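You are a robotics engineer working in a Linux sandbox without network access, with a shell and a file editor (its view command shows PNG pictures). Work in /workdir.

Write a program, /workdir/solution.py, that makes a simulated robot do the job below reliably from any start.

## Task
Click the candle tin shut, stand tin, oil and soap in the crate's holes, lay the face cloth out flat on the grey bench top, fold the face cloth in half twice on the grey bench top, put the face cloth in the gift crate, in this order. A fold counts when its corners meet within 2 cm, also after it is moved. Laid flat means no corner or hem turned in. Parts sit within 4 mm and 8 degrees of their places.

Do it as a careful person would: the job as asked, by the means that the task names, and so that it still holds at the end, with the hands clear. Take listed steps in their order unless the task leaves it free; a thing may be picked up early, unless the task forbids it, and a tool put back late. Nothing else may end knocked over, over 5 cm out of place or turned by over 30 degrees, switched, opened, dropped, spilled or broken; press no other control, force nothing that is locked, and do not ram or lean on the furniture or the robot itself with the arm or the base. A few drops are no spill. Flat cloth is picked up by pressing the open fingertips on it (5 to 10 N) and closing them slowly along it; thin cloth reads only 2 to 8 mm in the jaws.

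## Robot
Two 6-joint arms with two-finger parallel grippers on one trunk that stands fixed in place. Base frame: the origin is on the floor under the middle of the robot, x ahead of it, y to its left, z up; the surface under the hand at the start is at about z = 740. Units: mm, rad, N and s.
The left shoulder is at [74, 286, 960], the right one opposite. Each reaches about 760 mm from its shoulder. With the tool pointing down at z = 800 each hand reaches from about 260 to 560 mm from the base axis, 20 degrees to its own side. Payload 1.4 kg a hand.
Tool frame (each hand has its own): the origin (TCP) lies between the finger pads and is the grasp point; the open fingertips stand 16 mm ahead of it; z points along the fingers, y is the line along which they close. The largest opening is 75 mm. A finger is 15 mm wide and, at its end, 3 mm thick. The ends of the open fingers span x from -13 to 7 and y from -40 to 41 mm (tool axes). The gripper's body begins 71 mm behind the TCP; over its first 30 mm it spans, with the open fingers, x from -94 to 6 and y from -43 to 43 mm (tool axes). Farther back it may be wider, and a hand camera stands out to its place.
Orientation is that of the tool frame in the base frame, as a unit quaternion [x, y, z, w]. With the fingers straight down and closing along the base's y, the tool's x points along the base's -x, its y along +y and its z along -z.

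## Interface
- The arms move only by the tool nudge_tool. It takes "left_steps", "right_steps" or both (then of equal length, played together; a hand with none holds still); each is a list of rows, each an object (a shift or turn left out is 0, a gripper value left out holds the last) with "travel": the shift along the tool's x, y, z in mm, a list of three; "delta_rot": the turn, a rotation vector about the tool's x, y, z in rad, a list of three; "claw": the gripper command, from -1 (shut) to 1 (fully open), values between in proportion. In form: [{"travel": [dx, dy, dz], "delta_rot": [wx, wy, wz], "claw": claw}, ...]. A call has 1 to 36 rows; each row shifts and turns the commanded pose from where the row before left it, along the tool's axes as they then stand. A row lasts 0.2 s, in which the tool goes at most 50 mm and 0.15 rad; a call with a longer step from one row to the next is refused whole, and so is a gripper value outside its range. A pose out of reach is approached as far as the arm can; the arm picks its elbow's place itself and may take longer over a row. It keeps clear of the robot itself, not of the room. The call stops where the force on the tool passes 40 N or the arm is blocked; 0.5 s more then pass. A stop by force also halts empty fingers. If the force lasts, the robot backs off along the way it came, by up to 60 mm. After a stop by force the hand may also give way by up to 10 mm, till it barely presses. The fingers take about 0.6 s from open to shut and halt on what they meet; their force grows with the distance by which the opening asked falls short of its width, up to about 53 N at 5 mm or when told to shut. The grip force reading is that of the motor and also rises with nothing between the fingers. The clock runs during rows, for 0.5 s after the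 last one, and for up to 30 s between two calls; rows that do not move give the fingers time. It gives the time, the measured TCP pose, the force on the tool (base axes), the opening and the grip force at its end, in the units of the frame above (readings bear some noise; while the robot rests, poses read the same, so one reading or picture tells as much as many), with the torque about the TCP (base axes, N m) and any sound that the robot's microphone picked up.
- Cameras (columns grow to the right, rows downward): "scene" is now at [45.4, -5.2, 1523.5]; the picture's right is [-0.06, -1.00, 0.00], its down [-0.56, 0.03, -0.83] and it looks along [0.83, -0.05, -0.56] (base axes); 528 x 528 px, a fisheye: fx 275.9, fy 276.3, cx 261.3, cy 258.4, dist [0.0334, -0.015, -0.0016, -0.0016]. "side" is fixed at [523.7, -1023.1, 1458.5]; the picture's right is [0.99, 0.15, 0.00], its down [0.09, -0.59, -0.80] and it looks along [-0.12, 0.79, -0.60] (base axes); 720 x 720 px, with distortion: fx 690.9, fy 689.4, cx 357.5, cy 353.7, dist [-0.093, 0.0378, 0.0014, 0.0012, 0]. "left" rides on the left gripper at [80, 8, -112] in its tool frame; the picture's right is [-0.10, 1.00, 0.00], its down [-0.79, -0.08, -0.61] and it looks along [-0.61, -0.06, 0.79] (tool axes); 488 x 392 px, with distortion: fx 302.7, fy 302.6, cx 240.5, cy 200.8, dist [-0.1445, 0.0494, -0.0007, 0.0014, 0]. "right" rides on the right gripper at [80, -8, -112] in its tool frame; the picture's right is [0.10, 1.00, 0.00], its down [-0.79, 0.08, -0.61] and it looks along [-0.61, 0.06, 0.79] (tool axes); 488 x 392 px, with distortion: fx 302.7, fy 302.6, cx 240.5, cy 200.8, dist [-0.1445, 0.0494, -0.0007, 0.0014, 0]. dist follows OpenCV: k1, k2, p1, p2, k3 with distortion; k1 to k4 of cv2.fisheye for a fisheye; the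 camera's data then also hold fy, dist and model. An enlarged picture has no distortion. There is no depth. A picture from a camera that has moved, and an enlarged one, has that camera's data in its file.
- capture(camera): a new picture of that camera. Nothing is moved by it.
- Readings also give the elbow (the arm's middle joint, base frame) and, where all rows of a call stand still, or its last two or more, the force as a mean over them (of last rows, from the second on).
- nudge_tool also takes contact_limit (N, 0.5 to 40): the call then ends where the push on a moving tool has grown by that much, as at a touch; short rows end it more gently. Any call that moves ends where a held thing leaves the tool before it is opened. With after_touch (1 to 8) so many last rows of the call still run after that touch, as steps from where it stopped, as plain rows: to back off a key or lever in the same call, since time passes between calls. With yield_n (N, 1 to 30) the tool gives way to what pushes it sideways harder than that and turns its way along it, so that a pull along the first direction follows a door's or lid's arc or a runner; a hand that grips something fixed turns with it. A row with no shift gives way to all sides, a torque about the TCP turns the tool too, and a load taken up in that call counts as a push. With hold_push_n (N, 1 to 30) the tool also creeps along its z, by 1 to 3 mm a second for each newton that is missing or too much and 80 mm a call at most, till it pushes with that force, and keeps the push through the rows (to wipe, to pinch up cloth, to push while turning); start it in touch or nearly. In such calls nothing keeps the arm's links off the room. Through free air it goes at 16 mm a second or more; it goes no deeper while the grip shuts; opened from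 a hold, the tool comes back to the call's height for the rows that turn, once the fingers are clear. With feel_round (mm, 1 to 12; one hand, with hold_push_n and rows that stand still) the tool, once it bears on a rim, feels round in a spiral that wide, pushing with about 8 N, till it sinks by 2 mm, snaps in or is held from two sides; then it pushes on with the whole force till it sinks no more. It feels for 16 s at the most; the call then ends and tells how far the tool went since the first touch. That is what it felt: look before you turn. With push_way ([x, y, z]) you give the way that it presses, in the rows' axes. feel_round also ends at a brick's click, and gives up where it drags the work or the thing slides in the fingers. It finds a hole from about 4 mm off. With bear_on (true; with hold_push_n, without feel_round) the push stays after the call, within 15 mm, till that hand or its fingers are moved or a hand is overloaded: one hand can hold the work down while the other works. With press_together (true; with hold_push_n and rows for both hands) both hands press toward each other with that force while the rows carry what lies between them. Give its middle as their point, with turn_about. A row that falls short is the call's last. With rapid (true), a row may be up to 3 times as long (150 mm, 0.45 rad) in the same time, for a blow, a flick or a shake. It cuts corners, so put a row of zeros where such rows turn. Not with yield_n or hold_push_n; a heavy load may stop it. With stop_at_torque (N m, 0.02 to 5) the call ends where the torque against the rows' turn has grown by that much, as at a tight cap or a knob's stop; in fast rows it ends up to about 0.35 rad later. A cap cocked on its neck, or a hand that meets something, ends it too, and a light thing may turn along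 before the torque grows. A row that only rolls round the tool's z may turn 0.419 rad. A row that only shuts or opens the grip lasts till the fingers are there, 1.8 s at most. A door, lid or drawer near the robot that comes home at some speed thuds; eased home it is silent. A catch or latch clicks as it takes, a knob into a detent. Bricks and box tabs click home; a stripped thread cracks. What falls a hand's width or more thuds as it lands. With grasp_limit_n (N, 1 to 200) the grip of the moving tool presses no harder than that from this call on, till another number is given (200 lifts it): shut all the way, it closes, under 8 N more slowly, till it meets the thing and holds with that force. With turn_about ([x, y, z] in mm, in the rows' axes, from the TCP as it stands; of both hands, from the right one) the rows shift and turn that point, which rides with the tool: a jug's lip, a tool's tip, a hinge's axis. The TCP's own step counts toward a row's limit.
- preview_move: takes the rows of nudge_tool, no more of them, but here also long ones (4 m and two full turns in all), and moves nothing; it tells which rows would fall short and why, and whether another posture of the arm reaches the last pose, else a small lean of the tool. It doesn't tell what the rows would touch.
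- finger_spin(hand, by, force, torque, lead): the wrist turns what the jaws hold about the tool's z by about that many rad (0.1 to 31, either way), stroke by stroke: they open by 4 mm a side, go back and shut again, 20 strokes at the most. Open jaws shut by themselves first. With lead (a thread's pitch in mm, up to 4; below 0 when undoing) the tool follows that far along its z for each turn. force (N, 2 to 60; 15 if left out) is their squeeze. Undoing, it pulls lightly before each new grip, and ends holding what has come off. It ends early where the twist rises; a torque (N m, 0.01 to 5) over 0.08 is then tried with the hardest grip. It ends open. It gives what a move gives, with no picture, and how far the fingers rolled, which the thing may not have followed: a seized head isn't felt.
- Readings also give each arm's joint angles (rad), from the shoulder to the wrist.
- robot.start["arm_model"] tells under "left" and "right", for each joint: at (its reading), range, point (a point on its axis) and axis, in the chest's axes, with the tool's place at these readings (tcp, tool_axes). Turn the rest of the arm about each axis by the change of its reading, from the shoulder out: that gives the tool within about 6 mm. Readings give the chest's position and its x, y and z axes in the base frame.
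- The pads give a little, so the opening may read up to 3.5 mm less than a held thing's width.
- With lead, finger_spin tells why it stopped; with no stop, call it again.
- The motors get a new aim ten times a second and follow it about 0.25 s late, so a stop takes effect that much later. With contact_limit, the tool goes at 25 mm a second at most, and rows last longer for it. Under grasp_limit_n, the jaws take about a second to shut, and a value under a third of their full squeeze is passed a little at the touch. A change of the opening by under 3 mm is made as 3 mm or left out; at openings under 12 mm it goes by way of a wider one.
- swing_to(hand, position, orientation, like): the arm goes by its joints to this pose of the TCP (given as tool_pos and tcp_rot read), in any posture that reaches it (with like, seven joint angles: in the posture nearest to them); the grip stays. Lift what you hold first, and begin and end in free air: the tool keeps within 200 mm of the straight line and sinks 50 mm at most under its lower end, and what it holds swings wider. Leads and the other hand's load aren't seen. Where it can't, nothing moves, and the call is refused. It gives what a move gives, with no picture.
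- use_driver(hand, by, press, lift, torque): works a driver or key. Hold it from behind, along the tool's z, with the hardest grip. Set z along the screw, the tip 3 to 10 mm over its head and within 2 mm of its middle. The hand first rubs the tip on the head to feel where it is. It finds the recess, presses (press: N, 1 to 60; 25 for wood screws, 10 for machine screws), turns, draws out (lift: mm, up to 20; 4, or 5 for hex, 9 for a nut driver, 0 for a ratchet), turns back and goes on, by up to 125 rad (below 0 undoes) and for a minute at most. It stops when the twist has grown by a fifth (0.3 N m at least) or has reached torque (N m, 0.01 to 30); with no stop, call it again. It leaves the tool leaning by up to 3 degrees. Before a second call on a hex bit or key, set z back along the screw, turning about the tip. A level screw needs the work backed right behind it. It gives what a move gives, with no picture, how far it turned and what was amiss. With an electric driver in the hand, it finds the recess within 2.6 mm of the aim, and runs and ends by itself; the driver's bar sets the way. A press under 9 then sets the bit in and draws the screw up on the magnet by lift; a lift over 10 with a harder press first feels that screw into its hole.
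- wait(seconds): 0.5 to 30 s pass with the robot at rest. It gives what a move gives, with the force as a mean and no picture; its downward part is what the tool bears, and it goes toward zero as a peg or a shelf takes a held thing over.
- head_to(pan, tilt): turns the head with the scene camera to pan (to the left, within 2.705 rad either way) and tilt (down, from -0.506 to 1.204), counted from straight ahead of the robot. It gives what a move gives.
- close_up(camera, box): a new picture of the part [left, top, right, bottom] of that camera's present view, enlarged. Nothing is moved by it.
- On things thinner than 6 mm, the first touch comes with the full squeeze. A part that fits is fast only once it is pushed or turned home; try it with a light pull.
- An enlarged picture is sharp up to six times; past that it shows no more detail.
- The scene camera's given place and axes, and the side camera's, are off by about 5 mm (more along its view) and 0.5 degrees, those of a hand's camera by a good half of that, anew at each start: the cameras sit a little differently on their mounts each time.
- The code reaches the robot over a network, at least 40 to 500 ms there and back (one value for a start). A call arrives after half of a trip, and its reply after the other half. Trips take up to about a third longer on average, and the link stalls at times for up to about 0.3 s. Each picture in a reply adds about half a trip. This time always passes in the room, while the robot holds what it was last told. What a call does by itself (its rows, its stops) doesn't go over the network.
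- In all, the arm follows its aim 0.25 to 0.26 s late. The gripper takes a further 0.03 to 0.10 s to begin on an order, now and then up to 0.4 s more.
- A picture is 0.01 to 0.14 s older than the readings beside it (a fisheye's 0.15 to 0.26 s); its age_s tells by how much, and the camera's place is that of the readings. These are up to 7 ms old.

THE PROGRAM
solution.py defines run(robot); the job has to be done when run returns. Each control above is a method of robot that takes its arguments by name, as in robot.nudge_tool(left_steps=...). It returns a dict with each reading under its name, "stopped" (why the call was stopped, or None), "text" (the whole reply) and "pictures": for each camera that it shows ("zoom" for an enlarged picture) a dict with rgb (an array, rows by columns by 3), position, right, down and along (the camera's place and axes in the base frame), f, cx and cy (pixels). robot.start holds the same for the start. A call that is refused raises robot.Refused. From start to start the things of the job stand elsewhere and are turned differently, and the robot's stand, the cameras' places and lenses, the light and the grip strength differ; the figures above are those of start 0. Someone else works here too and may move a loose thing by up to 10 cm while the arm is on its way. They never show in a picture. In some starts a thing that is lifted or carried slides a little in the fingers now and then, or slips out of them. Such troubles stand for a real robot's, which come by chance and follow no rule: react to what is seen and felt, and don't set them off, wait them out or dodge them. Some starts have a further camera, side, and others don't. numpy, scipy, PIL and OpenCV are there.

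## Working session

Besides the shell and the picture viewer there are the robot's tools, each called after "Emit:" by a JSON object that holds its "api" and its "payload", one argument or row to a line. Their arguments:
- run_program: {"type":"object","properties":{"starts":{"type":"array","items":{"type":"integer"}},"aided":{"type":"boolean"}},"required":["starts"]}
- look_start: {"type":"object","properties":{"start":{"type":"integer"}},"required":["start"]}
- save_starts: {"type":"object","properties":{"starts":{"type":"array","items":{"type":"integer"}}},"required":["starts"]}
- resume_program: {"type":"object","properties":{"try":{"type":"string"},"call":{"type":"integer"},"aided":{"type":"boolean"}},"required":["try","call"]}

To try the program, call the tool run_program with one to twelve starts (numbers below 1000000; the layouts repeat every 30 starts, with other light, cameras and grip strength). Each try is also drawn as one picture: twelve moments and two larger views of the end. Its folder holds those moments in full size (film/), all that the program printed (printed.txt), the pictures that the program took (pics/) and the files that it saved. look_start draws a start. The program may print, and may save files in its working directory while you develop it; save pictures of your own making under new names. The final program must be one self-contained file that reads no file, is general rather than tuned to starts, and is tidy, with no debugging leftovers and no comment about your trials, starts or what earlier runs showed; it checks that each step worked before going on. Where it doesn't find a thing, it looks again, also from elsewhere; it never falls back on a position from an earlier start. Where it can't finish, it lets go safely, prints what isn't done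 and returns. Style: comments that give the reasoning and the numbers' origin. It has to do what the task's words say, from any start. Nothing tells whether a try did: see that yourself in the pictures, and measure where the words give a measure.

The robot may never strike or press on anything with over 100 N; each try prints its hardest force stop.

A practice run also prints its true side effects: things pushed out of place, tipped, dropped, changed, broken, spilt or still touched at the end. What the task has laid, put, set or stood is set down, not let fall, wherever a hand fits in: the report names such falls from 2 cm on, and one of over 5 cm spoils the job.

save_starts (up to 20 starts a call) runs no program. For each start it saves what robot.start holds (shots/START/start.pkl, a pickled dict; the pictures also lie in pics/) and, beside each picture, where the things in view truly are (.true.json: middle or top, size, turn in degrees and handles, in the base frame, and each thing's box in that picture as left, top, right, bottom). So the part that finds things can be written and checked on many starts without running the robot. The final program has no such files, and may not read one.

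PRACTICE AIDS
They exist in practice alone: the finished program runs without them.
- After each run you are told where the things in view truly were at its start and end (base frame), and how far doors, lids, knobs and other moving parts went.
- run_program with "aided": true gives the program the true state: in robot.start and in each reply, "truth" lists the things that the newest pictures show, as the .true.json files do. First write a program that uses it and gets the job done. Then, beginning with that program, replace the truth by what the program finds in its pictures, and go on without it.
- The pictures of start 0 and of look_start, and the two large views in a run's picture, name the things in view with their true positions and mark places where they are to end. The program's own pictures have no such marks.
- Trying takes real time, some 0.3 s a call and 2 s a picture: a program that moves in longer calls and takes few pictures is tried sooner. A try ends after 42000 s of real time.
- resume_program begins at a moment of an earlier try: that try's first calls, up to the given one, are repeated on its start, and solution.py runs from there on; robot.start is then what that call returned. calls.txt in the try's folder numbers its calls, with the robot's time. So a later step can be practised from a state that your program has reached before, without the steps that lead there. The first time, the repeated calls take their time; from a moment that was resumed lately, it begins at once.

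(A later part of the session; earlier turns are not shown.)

```bash
cd /workdir && ls -la src dev | head -120 && wc -l src/*
```

```text
dev:
total 6892
drwxr-xr-x   3 agent agent    4096 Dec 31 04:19 .
drwxr-xr-x   9 agent agent    4096 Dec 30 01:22 ..
-rw-r--r--   1 agent agent    1480 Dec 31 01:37 a1.py
-rw-r--r--   1 agent agent     195 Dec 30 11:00 b1.py
-rw-r--r--   1 agent agent    4810 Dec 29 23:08 base0.py
-rw-r--r--   1 agent agent     958 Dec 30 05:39 build.py
-rw-r--r--   1 agent agent    2581 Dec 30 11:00 bx.py
-rw-r--r--   1 agent agent    8945 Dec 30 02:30 c0.py
-rw-r--r--   1 agent agent     810 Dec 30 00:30 c1.py
-rw-r--r--   1 agent agent    1927 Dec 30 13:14 c10.py
-rw-r--r--   1 agent agent    4280 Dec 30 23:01 c11.py
-rw-r--r--   1 agent agent    1639 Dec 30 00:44 c2.py
-rw-r--r--   1 agent agent     896 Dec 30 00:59 c3.py
-rw-r--r--   1 agent agent     478 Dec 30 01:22 c4.py
-rw-r--r--   1 agent agent     436 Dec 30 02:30 c5.py
-rw-r--r--   1 agent agent    4551 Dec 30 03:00 c6.py
-rw-r--r--   1 agent agent    4156 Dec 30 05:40 c7.py
-rw-r--r--   1 agent agent    3806 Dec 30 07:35 c8.py
-rw-r--r--   1 agent agent    1041 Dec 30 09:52 c9.py
-rw-r--r--   1 agent agent   29353 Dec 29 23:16 cal.pkl
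-rw-r--r--   1 agent agent     673 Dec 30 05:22 cm.py
-rw-r--r--   1 agent agent     364 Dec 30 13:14 common.py
-rw-r--r--   1 agent agent    1653 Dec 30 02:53 cv1.py
-rw-r--r--   1 agent agent    1294 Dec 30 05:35 cv2_.py
-rw-r--r--   1 agent agent    8184 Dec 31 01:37 debug.py
-rw-r--r--   1 agent agent     616 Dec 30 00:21 dm.py
-rw-r--r--   1 agent agent    2465 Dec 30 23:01 dry.py
-rw-r--r--   1 agent agent    1821 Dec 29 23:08 e1.py
-rw-r--r--   1 agent agent    2668 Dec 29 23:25 e2.py
-rw-r--r--   1 agent agent     541 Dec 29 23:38 e3.py
-rw-r--r--   1 agent agent    1125 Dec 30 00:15 e4.py
-rw-r--r--   1 agent agent    1297 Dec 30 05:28 e5.py
-rw-r--r--   1 agent agent     377 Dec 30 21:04 ed.py
-rw-r--r--   1 agent agent    1156 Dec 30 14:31 f1.py
-rw-r--r--   1 agent agent     695 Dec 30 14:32 f2.py
-rw-r--r--   1 agent agent    1159 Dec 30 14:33 f3.py
-rw-r--r--   1 agent agent    1854 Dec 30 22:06 f4.py
-rw-r--r--   1 agent agent    2996 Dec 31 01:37 f5.py
-rw-r--r--   1 agent agent    4726 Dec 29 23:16 fit0.py
-rw-r--r--   1 agent agent    1078 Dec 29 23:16 fit1.py
-rw-r--r--   1 agent agent    1824 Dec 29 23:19 fit2.py
-rw-r--r--   1 agent agent    3646 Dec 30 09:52 fx.py
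-rw-r--r--   1 agent agent     594 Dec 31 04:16 g1.py
-rw-r--r--   1 agent agent    1142 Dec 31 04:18 g2.py
-rw-r--r--   1 agent agent    1338 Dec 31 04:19 g3.py
-rw-r--r--   1 agent agent    1075 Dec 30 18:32 h0.py
-rw-r--r--   1 agent agent    1219 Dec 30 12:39 hs.py
-rw-r--r--   1 agent agent    1694 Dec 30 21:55 k1.py
-rw-r--r--   1 agent agent     825 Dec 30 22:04 k2.py
-rw-r--r--   1 agent agent    2221 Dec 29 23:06 kin0.py
-rw-r--r--   1 agent agent    1916 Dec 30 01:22 layouts.py
-rw-r--r--   1 agent agent     313 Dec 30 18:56 lg.sh
drwxr-xr-x 115 agent agent    4096 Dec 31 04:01 locks
-rw-r--r--   1 agent agent 1314016 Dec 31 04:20 m1.png
-rw-r--r--   1 agent agent 1857240 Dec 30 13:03 m2.png
-rw-r--r--   1 agent agent 3298373 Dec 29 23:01 m3.png
-rw-r--r--   1 agent agent     798 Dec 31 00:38 mc.py
-rw-r--r--   1 agent agent     486 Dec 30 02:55 mock.py
-rw-r--r--   1 agent agent     408 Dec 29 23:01 mont.py
-rw-r--r--   1 agent agent     997 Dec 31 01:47 names.py
-rw-r--r--   1 agent agent    2640 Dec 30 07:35 old_folds.py
-rw-r--r--   1 agent agent     570 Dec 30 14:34 r1.py
-rw-r--r--   1 agent agent     823 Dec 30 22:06 r2.py
-rw-r--r--   1 agent agent    2165 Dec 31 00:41 s1.py
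-rw-r--r--   1 agent agent     247 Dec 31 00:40 s1p.py
-rw-r--r--   1 agent agent    3011 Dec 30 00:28 shape.py
-rw-r--r--   1 agent agent  149344 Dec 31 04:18 sol.py
-rw-r--r--   1 agent agent     533 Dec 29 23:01 summ.py
-rw-r--r--   1 agent agent    1325 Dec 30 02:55 t1.py
-rw-r--r--   1 agent agent    1944 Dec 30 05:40 t2.py
-rw-r--r--   1 agent agent    2293 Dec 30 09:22 t3.py
-rw-r--r--   1 agent agent    1698 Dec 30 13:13 t4.py
-rw-r--r--   1 agent agent    1266 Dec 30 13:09 t5.py
-rw-r--r--   1 agent agent     696 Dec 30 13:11 t6.py
-rw-r--r--   1 agent agent     458 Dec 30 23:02 t7.py
-rw-r--r--   1 agent agent     396 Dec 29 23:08 t_ik.py
-rw-r--r--   1 agent agent    1007 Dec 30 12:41 top.py
-rw-r--r--   1 agent agent     539 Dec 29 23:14 util.py
-rw-r--r--   1 agent agent     954 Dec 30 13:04 v1.py
-rw-r--r--   1 agent agent     874 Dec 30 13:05 v2.py
-rw-r--r--   1 agent agent     958 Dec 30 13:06 v3.py
-rw-r--r--   1 agent agent     650 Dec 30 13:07 v4.py
-rw-r--r--   1 agent agent    1046 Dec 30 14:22 v5.py
-rw-r--r--   1 agent agent     229 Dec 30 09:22 x1.py
-rw-r--r--   1 agent agent    1569 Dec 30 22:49 y1.py
-rw-r--r--   1 agent agent    1533 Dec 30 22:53 y2.py
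-rw-r--r--   1 agent agent    1655 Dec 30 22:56 y3.py
-rw-r--r--   1 agent agent    1085 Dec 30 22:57 y4.py
-rw-r--r--   1 agent agent     647 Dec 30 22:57 y5.py
-rw-r--r--   1 agent agent    1095 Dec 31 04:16 y6.py
-rw-r--r--   1 agent agent    1055 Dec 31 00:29 y7.py
-rw-r--r--   1 agent agent     545 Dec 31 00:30 y8.py
-rw-r--r--   1 agent agent    1148 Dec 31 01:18 z1.py
-rw-r--r--   1 agent agent    1184 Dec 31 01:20 z2.py

src:
total 168
drwxr-xr-x 2 agent agent  4096 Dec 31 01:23 .
drwxr-xr-x 9 agent agent  4096 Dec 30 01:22 ..
-rw-r--r-- 1 agent agent  9870 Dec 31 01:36 10_geometry.py
-rw-r--r-- 1 agent agent  4592 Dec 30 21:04 15_things.py
-rw-r--r-- 1 agent agent 16124 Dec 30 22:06 20_camera.py
-rw-r--r-- 1 agent agent 14869 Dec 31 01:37 30_robot.py
-rw-r--r-- 1 agent agent  9756 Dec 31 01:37 40_survey.py
-rw-r--r-- 1 agent agent  8110 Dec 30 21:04 45_finding.py
-rw-r--r-- 1 agent agent 18180 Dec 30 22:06 50_placing.py
-rw-r--r-- 1 agent agent  7592 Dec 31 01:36 52_crate.py
-rw-r--r-- 1 agent agent 11123 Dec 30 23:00 55_cloth_sight.py
-rw-r--r-- 1 agent agent 14311 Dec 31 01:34 60_cloth_moves.py
-rw-r--r-- 1 agent agent  9468 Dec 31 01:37 65_laying.py
-rw-r--r-- 1 agent agent 10177 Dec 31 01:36 70_folding.py
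-rw-r--r-- 1 agent agent  6712 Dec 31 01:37 80_job.py
   253 src/10_geometry.py
    93 src/15_things.py
   313 src/20_camera.py
   306 src/30_robot.py
   176 src/40_survey.py
   150 src/45_finding.py
   322 src/50_placing.py
   135 src/52_crate.py
   206 src/55_cloth_sight.py
   248 src/60_cloth_moves.py
   164 src/65_laying.py
   179 src/70_folding.py
   146 src/80_job.py
  2691 total
```

```bash
cd /workdir && cat src/10_geometry.py src/15_things.py
```

```text
from collections import namedtuple
from contextlib import contextmanager
from functools import cached_property, lru_cache
from itertools import permutations, product

import cv2
import numpy as np
from numpy.linalg import inv
from scipy.ndimage import gaussian_filter1d
from scipy.optimize import least_squares
from scipy.spatial.transform import Rotation

# Units are mm, rad and N. Poses are 4 x 4 matrices in the base frame.
TABLE = 740.0                       # the bench top's height, from the task
UP = np.array([0.0, 0.0, 1.0])


class Trouble(Exception):
    """A step that did not work; the caller may look again and retry."""


class NoWay(Trouble):
    """A step for which no move could be planned."""


# ---------------------------------------------------------------- geometry

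def turn(axis, angle):
    """Rotation matrices about x (0), y (1) or z (2), for any array of angles."""
    angle = np.asarray(angle, float)
    i, j = (axis + 1) % 3, (axis + 2) % 3
    R = np.zeros(angle.shape + (3, 3))
    R[..., axis, axis] = 1
    R[..., i, i] = R[..., j, j] = np.cos(angle)
    R[..., j, i] = np.sin(angle)
    R[..., i, j] = -np.sin(angle)
    return R


def pose(p, R=np.eye(3)):
    p = np.asarray(p, float)
    T = np.zeros(np.broadcast_shapes(p.shape[:-1], R.shape[:-2]) + (4, 4))
    T[..., :3, :3], T[..., :3, 3], T[..., 3, 3] = R, p, 1
    return T


def standing(xy, yaw=0.0, z=TABLE):
    """The pose of an upright thing whose foot is at xy."""
    return pose(at_height(xy, z), turn(2, yaw))


def shifted(T, by):
    return pose(T[..., :3, 3] + by, T[..., :3, :3])


def apply(T, points):
    return np.asarray(points, float) @ np.swapaxes(T[..., :3, :3], -1, -2) + (
        T[..., None, :3, 3] if T.ndim > 2 else T[:3, 3])


def rotvec(R):
    return Rotation.from_matrix(R).as_rotvec()


def rotmat(v):
    angle = norm(v)[..., None, None]
    K = np.cross(np.eye(3), unit(v)[..., None, :])
    return np.eye(3) + np.sin(angle) * K + (1 - np.cos(angle)) * K @ K


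def wrap(angle, period=2 * np.pi):
    return (angle + period / 2) % period - period / 2


def unit(v):
    return v / (np.linalg.norm(v, axis=-1, keepdims=True) + 1e-12)


def norm(v):
    return np.linalg.norm(v, axis=-1)


def bearing(v):
    return np.arctan2(v[..., 1], v[..., 0])


def heading(angle):
    return np.stack([np.cos(angle), np.sin(angle)], -1)


def cross2(a, b):
    return a[..., 0] * b[..., 1] - a[..., 1] * b[..., 0]


def at_height(xy, z):
    xy = np.asarray(xy, float)[..., :2]
    return np.concatenate([xy, np.broadcast_to(z, xy.shape[:-1])[..., None]], -1)


def yaw_of(T):
    return bearing(T[..., :2, 0])


def lean_of(T):
    """The angle between a thing's own z and the vertical."""
    return np.arccos(np.clip(T[2, 2], -1, 1))


FINGERS_DOWN = np.diag([-1.0, 1.0, -1.0])


def tool(azimuth, tilt=0.0, lean=0.0):
    """A hand's orientation: fingers down, camera behind and looking towards `azimuth`; then the
    fingertips swung forward by `tilt` (the jaws stay level) and to the left by `lean`."""
    return turn(2, azimuth) @ turn(1, -np.asarray(tilt)) @ turn(0, lean) @ FINGERS_DOWN


def tool_angles(R):
    M = R @ FINGERS_DOWN
    return np.array([np.arctan2(M[1, 0], M[0, 0]), np.arcsin(M[2, 0]), np.arctan2(M[2, 1], M[2, 2])])


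# -------------------------------------------------------------- kinematics
# Link sizes and joint ranges are those of robot.start["arm_model"], taken at the posture with the
# upper arm upright and the fingers down. `side` is +1 for the left arm and -1 for the right.
UPPER_ARM = 264.0
FOREARM = np.array([245.0, 0.0, 60.0])
WRIST_DROP = 74.0                           # from the wrist's pitch axis to its centre
WRIST_TO_TCP = np.array([-44.0, 0.0, -166.3])
# The elbow is straight at 0.24 rad; stopping at 0.42 keeps away from that singularity.
JOINT_RANGE = np.array([[-2.583, 3.019], [-1.536, 2.059], [0.42, 3.054],
                        [-1.536, 1.536], [0.035, 3.107], [-2.059, 2.059]])


def arm_base(side):
    return np.array([60.0, 300.0 * side, 960.0])


def forward(side, q):
    """The poses of shoulder, elbow, forearm's end and TCP at the joint angles q."""
    q = np.moveaxis(np.asarray(q, float), -1, 0)
    base = pose(arm_base(side), turn(2, -side * q[0]))
    shoulder = base @ pose([20, 0, 0], turn(1, q[1]))
    elbow = shoulder @ pose([0, 0, UPPER_ARM], turn(1, q[2] - np.pi / 2))
    wrist = elbow @ pose(FOREARM, turn(1, q[3] - np.pi / 2))
    flange = wrist @ pose([0, 0, -WRIST_DROP], turn(0, side * (q[4] - np.pi / 2)) @ turn(2, side * q[5]))
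    return shoulder, elbow, wrist, flange @ pose(WRIST_TO_TCP, FINGERS_DOWN)


def inverse(side, T):
    """Joint angles for TCP poses, elbow up. Out of reach, the elbow's angle leaves its range."""
    R = T[..., :3, :3] @ FINGERS_DOWN
    centre = T[..., :3, 3] - R @ WRIST_TO_TCP - arm_base(side)
    swing = bearing(centre)
    M = turn(2, -swing) @ R
    pitch = np.arctan2(M[..., 0, 2], M[..., 2, 2])
    out = norm(centre[..., :2]) - 20 + WRIST_DROP * np.sin(pitch)
    up = centre[..., 2] + WRIST_DROP * np.cos(pitch)
    a, b, wanted = UPPER_ARM, norm(FOREARM), np.hypot(out, up)
    d = np.clip(wanted, 20, a + b - 1e-6)
    q1 = np.pi / 2 - np.arctan2(up, out) - np.arccos((a * a + d * d - b * b) / (2 * a * d))
    q2 = np.pi + np.arctan2(FOREARM[2], FOREARM[0]) - np.arccos((a * a + b * b - d * d) / (2 * a * b))
    q2 = q2 - np.maximum(wanted - d, 0) / 1000
    return np.stack([-side * swing, q1, q2, pitch - q1 - q2 + np.pi,
                     np.pi / 2 + side * np.arcsin(np.clip(-M[..., 1, 2], -1, 1)),
                     side * np.arctan2(M[..., 1, 0], M[..., 1, 1])], -1)


# ------------------------------------------------------------------ shapes
# The gripper in its tool frame: the task's figures, with the finger's taper read off a side view.
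# A finger's front edge is at x = 6; by height z, where its back edge lies and how thick it is.
FINGER_Z = np.array([-66.0, -56.0, -44.0, -32.0, -10.0, 16.0])
FINGER_BACK = np.array([-94.0, -94.0, -62.0, -48.0, -28.0, -6.0])
FINGER_THICK = np.array([25.0, 25.0, 21.0, 16.0, 7.0, 3.0])
FINGERTIP = 16.0
WIDE_OPEN = 75.0


@lru_cache
def hand_spheres(side, opening):
    """Spheres (x, y, z, radius) that cover the hand, in the tool frame."""
    rows = []
    for z in (14.5, 7, -2, -12, -22, -33, -45, -56):
        back, thick = np.interp(z, FINGER_Z, FINGER_BACK), np.interp(z, FINGER_Z, FINGER_THICK)
        r = thick / 2
        for x in np.linspace(6 - r, back + r, max(2, int((6 - back) / max(thick, 7)) + 1)):
            rows += [(x, s * (opening / 2 + r), z, r) for s in (-1, 1)]
    rows += [(x, y, -77, 14) for x in (-6, -31, -56, -82) for y in (-31, -10, 10, 31)]
    rows += [(-44, 0, z, 31) for z in (-105, -135, -165)] + [(-80, 0, -98, 18)]
    rows += [(x, 6 * side, -119, 8) for x in (0, 20, 40, 60)] + [(84, 8 * side, -118, 19)]
    return np.array(rows)


def hand_hulls(opening):
    """The corners of convex pieces that cover the hand, in the tool frame."""
    hulls = [[(x, y, z) for x in (6, -94) for y in (-45, 45) for z in (-68, -101)]]
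    for side in (-1, 1):
        slices = [[(x, side * (opening / 2 + y), z) for x in (6, back) for y in (0, thick)]
                  for z, back, thick in zip(FINGER_Z, FINGER_BACK, FINGER_THICK)]
        hulls += [a + b for a, b in zip(slices, slices[1:])]
    return np.array(hulls, float)


def moved_spheres(T, spheres):
    centres = apply(T, spheres[:, :3])
    return np.concatenate([centres, np.broadcast_to(spheres[:, 3:], centres.shape[:-1] + (1,))], -1)


def link_spheres(side, T):
    """Spheres that cover the upper arm (the first four), the forearm and the wrist's motors."""
    shoulder, elbow, wrist, _ = forward(side, inverse(side, T))
    upper = np.array([(0, 0, z, 40) for z in (60, 130, 200, 264)], float)
    fore = np.array([(x, 0, 55, 42) for x in (30, 85, 140, 195, 245)], float)
    motors = np.array([(20, 0, -30, 42), (60, 0, -74, 38), (80, 0, -74, 36)], float)
    return np.concatenate([moved_spheres(shoulder, upper), moved_spheres(elbow, fore),
                           moved_spheres(wrist, motors)], -2)


def solid(T, x=(0, 0), y=(0, 0), z=(0, 0), radius=0.0):
    """An upright box with rounded sides, given by its extents in the frame T; with extents of
    zero in x and y it is a cylinder."""
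    centre = apply(T, [np.mean(x), np.mean(y), 0])
    return np.array([centre[0], centre[1], yaw_of(T), (x[1] - x[0]) / 2, (y[1] - y[0]) / 2, radius,
                     centre[2] + z[0], centre[2] + z[1]])


def distance(points, solids):
    """From each point to the nearest of the solids; below zero inside one."""
    nearest = np.full(points.shape[:-1], 1e4)
    for x, y, yaw, half_x, half_y, radius, low, high in solids:
        dx, dy, c, s = points[..., 0] - x, points[..., 1] - y, np.cos(yaw), np.sin(yaw)
        a, b = abs(c * dx + s * dy) - half_x, abs(c * dy - s * dx) - half_y
        a = np.hypot(np.maximum(a, 0), np.maximum(b, 0)) + np.minimum(np.maximum(a, b), 0) - radius
        b = np.maximum(low - points[..., 2], points[..., 2] - high)
        nearest = np.minimum(nearest, np.hypot(np.maximum(a, 0), np.maximum(b, 0))
                             + np.minimum(np.maximum(a, b), 0))
    return nearest


def gap(spheres, solids):
    return (distance(spheres[..., :3], solids) - spheres[..., 3]).min(-1)


def gap_between(a, b):
    """The least gap between two sets of spheres."""
    p, q = a[..., :3], b[..., :3]
    d2 = (p ** 2).sum(-1)[..., :, None] + (q ** 2).sum(-1)[..., None, :] - 2 * p @ np.swapaxes(q, -1, -2)
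    return (np.sqrt(abs(d2)) - a[..., :, None, 3] - b[..., None, :, 3]).min((-1, -2))


# The robot's own shoulder plate and mast, measured in its head camera's picture.
OWN_BODY = [solid(np.eye(4), (-65, 162), (-402, 402), (850, 895)),
            solid(pose([-30, 0, 0]), z=(895, 1500), radius=30)]


# ------------------------------------------------------------------ things

def ring(radius, z, at=(0, 0), n=48):
    return at_height(at + radius * heading(np.arange(n) * 2 * np.pi / n), z)


def rectangle(half_x, half_y, z, at=(0, 0)):
    return at_height(at + np.array([(-1, -1), (1, -1), (1, 1), (-1, 1)]) * (half_x, half_y), z)


def rounded_cube(size, r):
    grid = np.stack(np.meshgrid(*[(0, 0.4, 1)] * 3), -1).reshape(-1, 3)[1:]
    corner = size / 2 - r + r * unit(grid)
    return np.vstack([corner * (a, b, c) for a in (-1, 1) for b in (-1, 1) for c in (-1, 1)]) + UP * size / 2


def along_loop(corners, spacing):
    """Evenly spaced points on a closed polygon, and its direction at each."""
    sides = np.roll(corners, -1, 0) - corners
    ends = np.cumsum(norm(sides))
    n = max(int(ends[-1] / spacing), 8)
    at = (np.arange(n) + 0.5) * ends[-1] / n
    i = np.searchsorted(ends, at)
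    return corners[i] + sides[i] - unit(sides[i]) * (ends[i] - at)[:, None], unit(sides[i])


class Thing:
    """A rigid thing; its frame is at the middle of its foot. `hulls` are its convex pieces, which
    make its outline in a picture, and `lines` the closed edges that may show within that outline."""

    def __init__(self, name, colour, hulls, lines=(), square=False, glass=False):
        self.name, self.colour, self.hulls, self.lines = name, colour, hulls, lines
        self.square, self.glass = square, glass
        corners = np.vstack(hulls)
        self.radius, self.height = corners[:, 0].max(), corners[:, 2].max()
        self.middle = UP * self.height / 2

    def bodies(self, T):
        return [apply(T, hull) for hull in self.hulls]

    def solids(self, T):
        r = self.radius
        if self.square:
            return [solid(T, (-r, r), (-r, r), (0, self.height))]
        if lean_of(T) > 0.6:
            return [solid(standing(T[:2, 3], bearing(T[:2, 2]), T[2, 3]), (0, self.height), (-r, r), (-r, r))]
        return [solid(T, z=(0, self.height), radius=r)]

    def spheres(self):
        reach = self.radius * (1.3 if self.square else 1.0) - 3
        centres = np.vstack([ring(reach, z, n=12) for z in (3, self.height / 2, self.height - 3)])
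        return np.c_[centres, np.full(len(centres), 3.0)]


class Crate(Thing):
    """The crate's x points from the cloth's bay to the block with the holes."""
    X, Y, RIM, WALL, FLOOR = 142.0, 102.0, 40.0, 6.0, 5.0
    BLOCK_X, BLOCK_TOP = 60.0, 22.0

    def __init__(self):
        x, y, w, top = self.X, self.Y, self.WALL, self.BLOCK_TOP
        block = rectangle((x - w - self.BLOCK_X) / 2, y - w, top, ((x - w + self.BLOCK_X) / 2, 0))
        lines = [rectangle(x, y, self.RIM), rectangle(x - w, y - w, self.RIM), block,
                 ring(27.75, top, HOLES["tin"]), ring(14.75, top, HOLES["oil"]),
                 rectangle(17.8, 17.8, top, HOLES["soap"])]
        super().__init__("crate", "wood", [np.vstack([rectangle(x, y, 0), lines[0]])], lines)

    def solids(self, T):
        x, y, w, high = self.X, self.Y, self.WALL, (0, self.RIM)
        return [solid(T, (-x, x), (-y, y), (0, self.FLOOR)),
                solid(T, (self.BLOCK_X, x), (-y, y), (0, self.BLOCK_TOP)),
                solid(T, (-x, w - x), (-y, y), high), solid(T, (x - w, x), (-y, y), high),
                solid(T, (-x, x), (-y, w - y), high), solid(T, (-x, x), (y - w, y), high)]


# All sizes, and the holes' places in the crate's frame, were measured in enlarged pictures.
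# The holes leave 0.75 mm all round each thing.
HOLES = {"tin": np.array([98.0, 60.0]), "oil": np.array([98.0, -7.0]), "soap": np.array([98.0, -66.0])}
CRATE = Crate()
BAY = np.array([(CRATE.BLOCK_X - CRATE.X + CRATE.WALL) / 2, 0.0, CRATE.FLOOR])
LID_SEAT = 40.0                     # the height of the lid's rim on the shut tin
TIN_BODY = np.vstack([ring(26.1, 0), ring(26.85, 0.8), ring(26.85, 40.3)])
LID_SKIN = np.vstack([ring(27.7, 0), ring(27.7, 12.1), ring(26.8, 13.0)])
LID = Thing("lid", "copper", [LID_SKIN])
OPEN_TIN = Thing("open tin", "copper", [TIN_BODY, np.vstack([ring(25.8, 40), ring(25.8, 49.5)])], [ring(23.85, 50)])
TIN = Thing("tin", "copper", [TIN_BODY, LID_SKIN + UP * LID_SEAT])
OIL = Thing("oil", "blue", [np.vstack([ring(12.8, 0), ring(13.8, 1), ring(13.8, 51), ring(8.3, 60)]),
                            np.vstack([ring(9.65, 62), ring(9.65, 75.1), ring(8.8, 76)])], glass=True)
SOAP = Thing("soap", "green", [rounded_cube(34, 2.1)], square=True)
BENCH = np.array([265.0, 540.0])    # half its depth and length; its frame's x points to the wall
BENCH_TOP = Thing("bench", "grey", [rectangle(*BENCH, 0)])
```

```bash
cd /workdir && cat src/30_robot.py
```

```text
# --------------------------------------------------------------- the robot
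ROW_TRAVEL, ROW_TURN, CALL_ROWS = 44.0, 0.135, 36       # a little under a row's limits
CLEARANCE = 22.0                                        # kept from everything on the way


def slight(x):
    """The pose made of a small shift x[:3] and turn x[3:]."""
    return pose(x[..., :3], rotmat(x[..., 3:]))


def slightness(T):
    return np.concatenate([T[..., :3, 3], rotvec(T[..., :3, :3])], -1)


def between(A, B, n):
    """n poses in a straight line from A (left out) to B."""
    s = np.arange(1, n + 1)[:, None] / n
    return pose(A[:3, 3] + s * (B - A)[:3, 3], A[:3, :3] @ rotmat(s * rotvec(A[:3, :3].T @ B[:3, :3])))


def rows_needed(A, B, step):
    return np.maximum(norm((B - A)[..., :3, 3]) / step,
                      norm(rotvec(np.swapaxes(A[..., :3, :3], -1, -2) @ B[..., :3, :3])) / ROW_TURN)


def claw_for(opening):
    return float(np.clip(2 * opening / WIDE_OPEN - 1, -1, 1))


class Arm:
    """What an arm's motors read and where it truly is. The two differ by `errors`: an offset of
    each joint (6), a shift of the arm's foot (3) and a shift and turn of its camera (6)."""

    def __init__(self, name, side, start):
        self.name, self.side, self.errors = name, side, np.zeros(15)
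        self.note(start)
        self.lens = start["pictures"][name]
        self.given_mount = inv(self.read) @ camera_pose(self.lens)
        self.held, self.grip = None, None       # a thing in the fingers, and its pose in the tool frame

    def note(self, reply):
        self.read = pose(reply[self.name + "_tool_pos"], Rotation.from_quat(reply[self.name + "_tcp_rot"]).as_matrix())
        self.opening, self.force = reply[self.name + "_grip_width"], np.array(reply[self.name + "_force"])

    def true(self, read, errors):
        return shifted(forward(self.side, inverse(self.side, read) + errors[:6])[-1], errors[6:9])

    def joints(self, T):
        """The readings at which the TCP is truly at T."""
        return inverse(self.side, shifted(T, -self.errors[6:9])) - self.errors[:6]

    def at_joints(self, q):
        return shifted(forward(self.side, q + self.errors[:6])[-1], self.errors[6:9])

    @property
    def T(self):
        return self.true(self.read, self.errors)

    @property
    def mount(self):
        return self.given_mount @ slight(self.errors[9:])

    @property
    def rest(self):
        """Beside the robot, where the arm hides nothing from the head camera."""
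        way = 1.4 * self.side
        return pose(arm_base(self.side) + at_height(200 * heading(way), 40), tool(way, 0.1))

    def slack(self, T):
        """How far (rad) the joints stay from their stops at T; below zero it is out of reach."""
        q = self.joints(T)
        return np.minimum(q - JOINT_RANGE[:, 0], JOINT_RANGE[:, 1] - q).min(-1)

    def hand(self, opening=None):
        """Spheres that cover the hand and what it holds, in the tool frame."""
        spheres = hand_spheres(self.side, self.opening if opening is None else opening)
        return np.vstack([spheres, moved_spheres(self.grip, self.held.spheres())]) if self.held else spheres

    def links(self, T):
        return link_spheres(self.side, shifted(T, -self.errors[6:9])) + np.r_[self.errors[6:9], 0]

    def body(self, T, opening=None):
        return np.concatenate([self.links(T), moved_spheres(T, self.hand(opening))], -2)


class Rig:
    """The robot, and what it knows of the room: the bench, and the places of the things on it."""

    def __init__(self, robot):
        self.robot = robot
        self.arms = [Arm("left", 1, robot.start), Arm("right", -1, robot.start)]
        self.head_error, self.head_picture = np.zeros(6), None
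        self.bench, self.places, self.cloth = None, {}, []
        self.lid_on, self.tin_shut, self.heard = False, False, ""
        self.crate_home = None                  # where the crate stood before it was slid
        self.chance = np.random.default_rng(0)  # varies choices, so that a move that fails isn't just repeated
        self.trouble = None                     # what went wrong in the last attempt at something
        self.time, self.truth, self.start = 0.0, robot.start.get("truth"), robot.start  #D
        DEBUG["rig"] = self  #D

    def other(self, arm):
        return self.arms[arm is self.arms[0]]

    def note(self, reply):
        for arm in self.arms:
            arm.note(reply)
        self.heard += str(reply.get("heard", ""))
        self.time, self.reply, self.truth = reply["time_s"], reply, reply.get("truth")  #D
        return reply

    @contextmanager
    def attempt(self):
        """Notes whatever goes wrong within, so that the caller's loop can look again and go on."""
        try:
            yield
            self.trouble = None
        except Exception as trouble:
            self.trouble = trouble
            log("trouble", trouble if isinstance(trouble, Trouble) else traceback.format_exc())  #D

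    # Pictures

    def picture(self, camera, box=None):
        if box is None:
            reply = self.robot.capture(camera=camera)
        else:
            reply = self.robot.close_up(camera=camera, box=[float(b) for b in box])
        self.truth = reply.get("truth")  #D
        return reply["pictures"][camera if box is None else "zoom"]

    def head_view(self, picture):
        return View(picture, camera_pose(picture) @ slight(self.head_error), self.bench)

    def overview(self):
        self.head_picture = self.picture("scene")
        return self.head_view(self.head_picture)

    def close_view(self, point, half):
        """The head camera's enlarged picture of `half` mm all round a point."""
        return self.head_view(self.picture("scene", self.head_view(self.head_picture).box(point, half)))

    def hand_view(self, arm, box=None):
        picture = self.picture(arm.name, box)
        arm.read = camera_pose(picture) @ inv(arm.given_mount)
        return View(picture, arm.T @ arm.mount, self.bench, [apply(arm.T, h) for h in hand_hulls(arm.opening)])

    def hand_close_view(self, arm, point, half):
        """A hand camera's enlarged picture of `half` mm all round a point."""
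        return self.hand_view(arm, View(arm.lens, arm.T @ arm.mount).box(point, half))

    # Room

    def furniture(self):
        x, y = BENCH
        return [solid(self.bench, (-x, x), (-y, y), (-60, 0)), self.wall()]

    def wall(self):
        """It stands right behind the bench."""
        return solid(self.bench, (BENCH[0], 900), (-2000, 2000), (-700, 900))

    def things(self, but=()):
        return [s for thing, T in self.places.items() if thing not in but for s in thing.solids(T)]

    def room(self, arm, T, opening=None, beside=None, solids=None):
        """The least gap that an arm, with its TCP at T, keeps from the room (or the given solids),
        the robot's body and the other arm (whose TCP is at `beside`)."""
        body, other = arm.body(T, opening), self.other(arm)
        solids = self.furniture() + self.things() + self.cloth if solids is None else solids
        gaps = [gap(body, solids), gap(body[..., 4:, :], OWN_BODY), gap_between(body[..., :3, :], body[..., 12:, :]),
                apart(arm, T, other, other.T if beside is None else beside, opening)]
        return np.min(gaps, 0)

    # Motion

    def play(self, tracks, claws=None, **options):
        """Takes each hand through its true poses, one a row. Tells whether the robot stopped early."""
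        steps = {}
        for arm, track in tracks.items():
            aims = np.concatenate([arm.read[None], forward(arm.side, arm.joints(np.asarray(track)))[-1]])
            moves = inv(aims[:-1]) @ aims[1:]
            steps[arm.name + "_steps"] = rows = [
                {"travel": m[:3, 3].tolist(), "delta_rot": rotvec(m[:3, :3]).tolist()} for m in moves]
            for row, claw in zip(rows, [] if claws is None else claws):
                if claw is not None:
                    row["claw"] = float(claw)
        for first in range(0, len(rows), CALL_ROWS):
            reply = self.note(self.robot.nudge_tool(
                **{key: value[first:first + CALL_ROWS] for key, value in steps.items()}, **options))
            short = [key for key in reply if "out of reach" in key]
            if reply["stopped"] or short:
                log("   stop:", (reply["stopped"] or "")[:90], short, apart(self.arms[0], self.arms[0].T, self.arms[1], self.arms[1].T))  #D
                return True
        return False

    def move(self, goals, step=ROW_TRAVEL, opening=None, rest=0, **options):
        """Takes each hand in straight lines through its goal or list of goals, `step` mm a row,
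        and lets it rest for so many rows. Tells whether the robot stopped early."""
        ways = {arm: np.concatenate([arm.T[None], np.reshape(goal, (-1, 4, 4))]) for arm, goal in goals.items()}
        counts = np.ceil(np.max([rows_needed(w[:-1], w[1:], step) for w in ways.values()], 0) + 1e-6).astype(int)
        tracks = {arm: np.concatenate([between(A, B, n) for A, B, n in zip(w, w[1:], counts)] + [w[-1:]] * rest)
                  for arm, w in ways.items()}
        return self.play(tracks, [None if opening is None else claw_for(opening)], **options)

    def still(self, arms, claws, **options):
        """Rows that only work the fingers, or push."""
        rows = [{} if claw is None else {"claw": float(claw)} for claw in claws]
        return self.note(self.robot.nudge_tool(**{arm.name + "_steps": rows for arm in arms}, **options))

    def route(self, arm, start, goal, opening, beside):
        """Joint angles that lead to a goal, clear of everything; the shortest of straight, raised
        and random ways, or None. Near its ends a way may be as tight as they are."""
        ends = np.array([start, goal])
        low, high = JOINT_RANGE.T
        q0, q1 = arm.joints(ends)
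        rng = np.random.default_rng(0)

        def raised(T, up):
            return np.clip(arm.joints(shifted(T, UP * up)), low + 0.05, high - 0.05)

        ways = [[q0, raised(start, a), raised(goal, b), q1] for a in (0, 40, 90, 150) for b in (0, 40, 90, 150)]
        for _ in range(80):
            a, b = raised(start, rng.uniform(0, 90)), raised(goal, rng.uniform(0, 90))
            via = a + (b - a) * rng.uniform(0.2, 0.8) + rng.normal(0, 0.3, 6) - (0, 0.3, 0, 0, 0, 0)
            ways.append([q0, a, np.clip(via, low + 0.05, high - 0.05), b, q1])
        tight = np.minimum(self.room(arm, ends, opening, beside), CLEARANCE) - 2
        fallback, shortfall = None, CLEARANCE / 2
        for way in sorted(ways, key=lambda w: norm(np.diff(w, axis=0) * (3, 3, 2, 1, 1, 1)).sum()):
            fine = np.vstack([np.linspace(a, b, int(abs(b - a).max() / 0.02) + 2) for a, b in zip(way, way[1:])])
            T = arm.at_joints(fine[::2])
            wanted = (tight[:, None] + 0.3 * norm(T[:, :3, 3] - ends[:, None, :3, 3])).min(0)
            room = self.room(arm, T, opening, beside)
            short = (np.minimum(wanted, CLEARANCE) - room).max()
            if short <= 0:
                return fine
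            if short < shortfall and room.min() >= min(tight.min(), CLEARANCE / 2):
                fallback, shortfall = fine, short
        return fallback

    def timed(self, arm, q, rows=0, step=ROW_TRAVEL):
        """One pose a row along joint angles, over at least so many rows."""
        T = arm.at_joints(q)
        gone = np.r_[0, np.cumsum(rows_needed(T[:-1], T[1:], step) + 1e-9)]
        at = np.linspace(0, gone[-1], max(rows, int(gone[-1]) + 1) + 1)[1:]
        return arm.at_joints(np.stack([np.interp(at, gone, column) for column in q.T], -1))

    def together(self, goals, opening, step):
        """Tracks on which both hands go to their goals at once, or None."""
        ways = {arm: self.route(arm, arm.T, T, opening, self.other(arm).rest) for arm, T in goals.items()}
        if any(q is None for q in ways.values()):
            return None
        rows = max(len(self.timed(arm, q, 0, step)) for arm, q in ways.items())
        (a, A), (b, B) = tracks = [(arm, self.timed(arm, q, rows, step)) for arm, q in ways.items()]
        gaps = apart(a, np.r_[a.T[None], A], b, np.r_[b.T[None], B], opening)
        return [dict(tracks)] if gaps.min() > min(CLEARANCE, gaps[0] - 3, gaps[-1] - 3) else None

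    def in_turn(self, legs, opening, step):
        """Tracks for a list of (arm, goal), one after the other, or None."""
        at, batches = {arm: arm.T for arm in self.arms}, []
        for arm, goal in legs:
            other = self.other(arm)
            if apart(arm, goal, other, at[other], opening) < 3:
                return None
            q = self.route(arm, at[arm], goal, opening, at[other])
            if q is None:
                return None
            at[arm] = goal
            batches.append({arm: self.timed(arm, q, 0, step)})
        return batches

    def travel(self, goals, opening=None, step=ROW_TRAVEL):
        """Takes hands to their goals through free air: together where they keep apart, else in
        turn, and with a hand that is in the way sent to its rest first."""
        goals = {arm: T for arm, T in goals.items() if rows_needed(arm.T, T, step) > 0.3 or opening is not None}
        if not goals:
            return
        width = max([arm.opening for arm in goals] + [opening or 0])
        orders = [list(legs) for legs in permutations(goals.items())]
        orders += [[(self.other(legs[0][0]), self.other(legs[0][0]).rest)] + legs for legs in orders]
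        batches = self.together(goals, width, step) if len(goals) == 2 else None
        for legs in orders:
            batches = batches or self.in_turn(legs, width, step)
        if not batches:
            raise Trouble("no clear way for the arms")
        for tracks in batches:
            if self.play(tracks, [claw_for(opening)] if opening is not None and set(tracks) <= set(goals) else None):
                raise Trouble("an arm was stopped on its way")

    def park(self, *arms):
        self.travel({arm: arm.rest for arm in arms or self.arms})


def apart(a, A, b, B, opening=None):
    """The gap between two arms with their TCPs at A and B. Their links count as 25 mm thicker,
    since the robot itself halts arms that come near each other."""
    def body(arm, T, hand):
        return np.concatenate([arm.links(T) + (0, 0, 0, 12.5), moved_spheres(T, hand)], -2)

    shape = np.broadcast_shapes(A.shape, B.shape)
    A, B = (np.broadcast_to(T, shape).reshape(-1, 4, 4) for T in (A, B))
    rough = np.array([(-15, 0, -35, 95), (-50, 0, -100, 75), (65, 0, -118, 48)])
    gaps = gap_between(body(a, A, rough), body(b, B, rough))
    for i in np.nonzero(gaps < CLEARANCE)[0]:
        gaps[i] = gap_between(body(a, A[i], a.hand(opening)), body(b, B[i], b.hand(opening)))
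    return gaps.reshape(shape[:-2])
```

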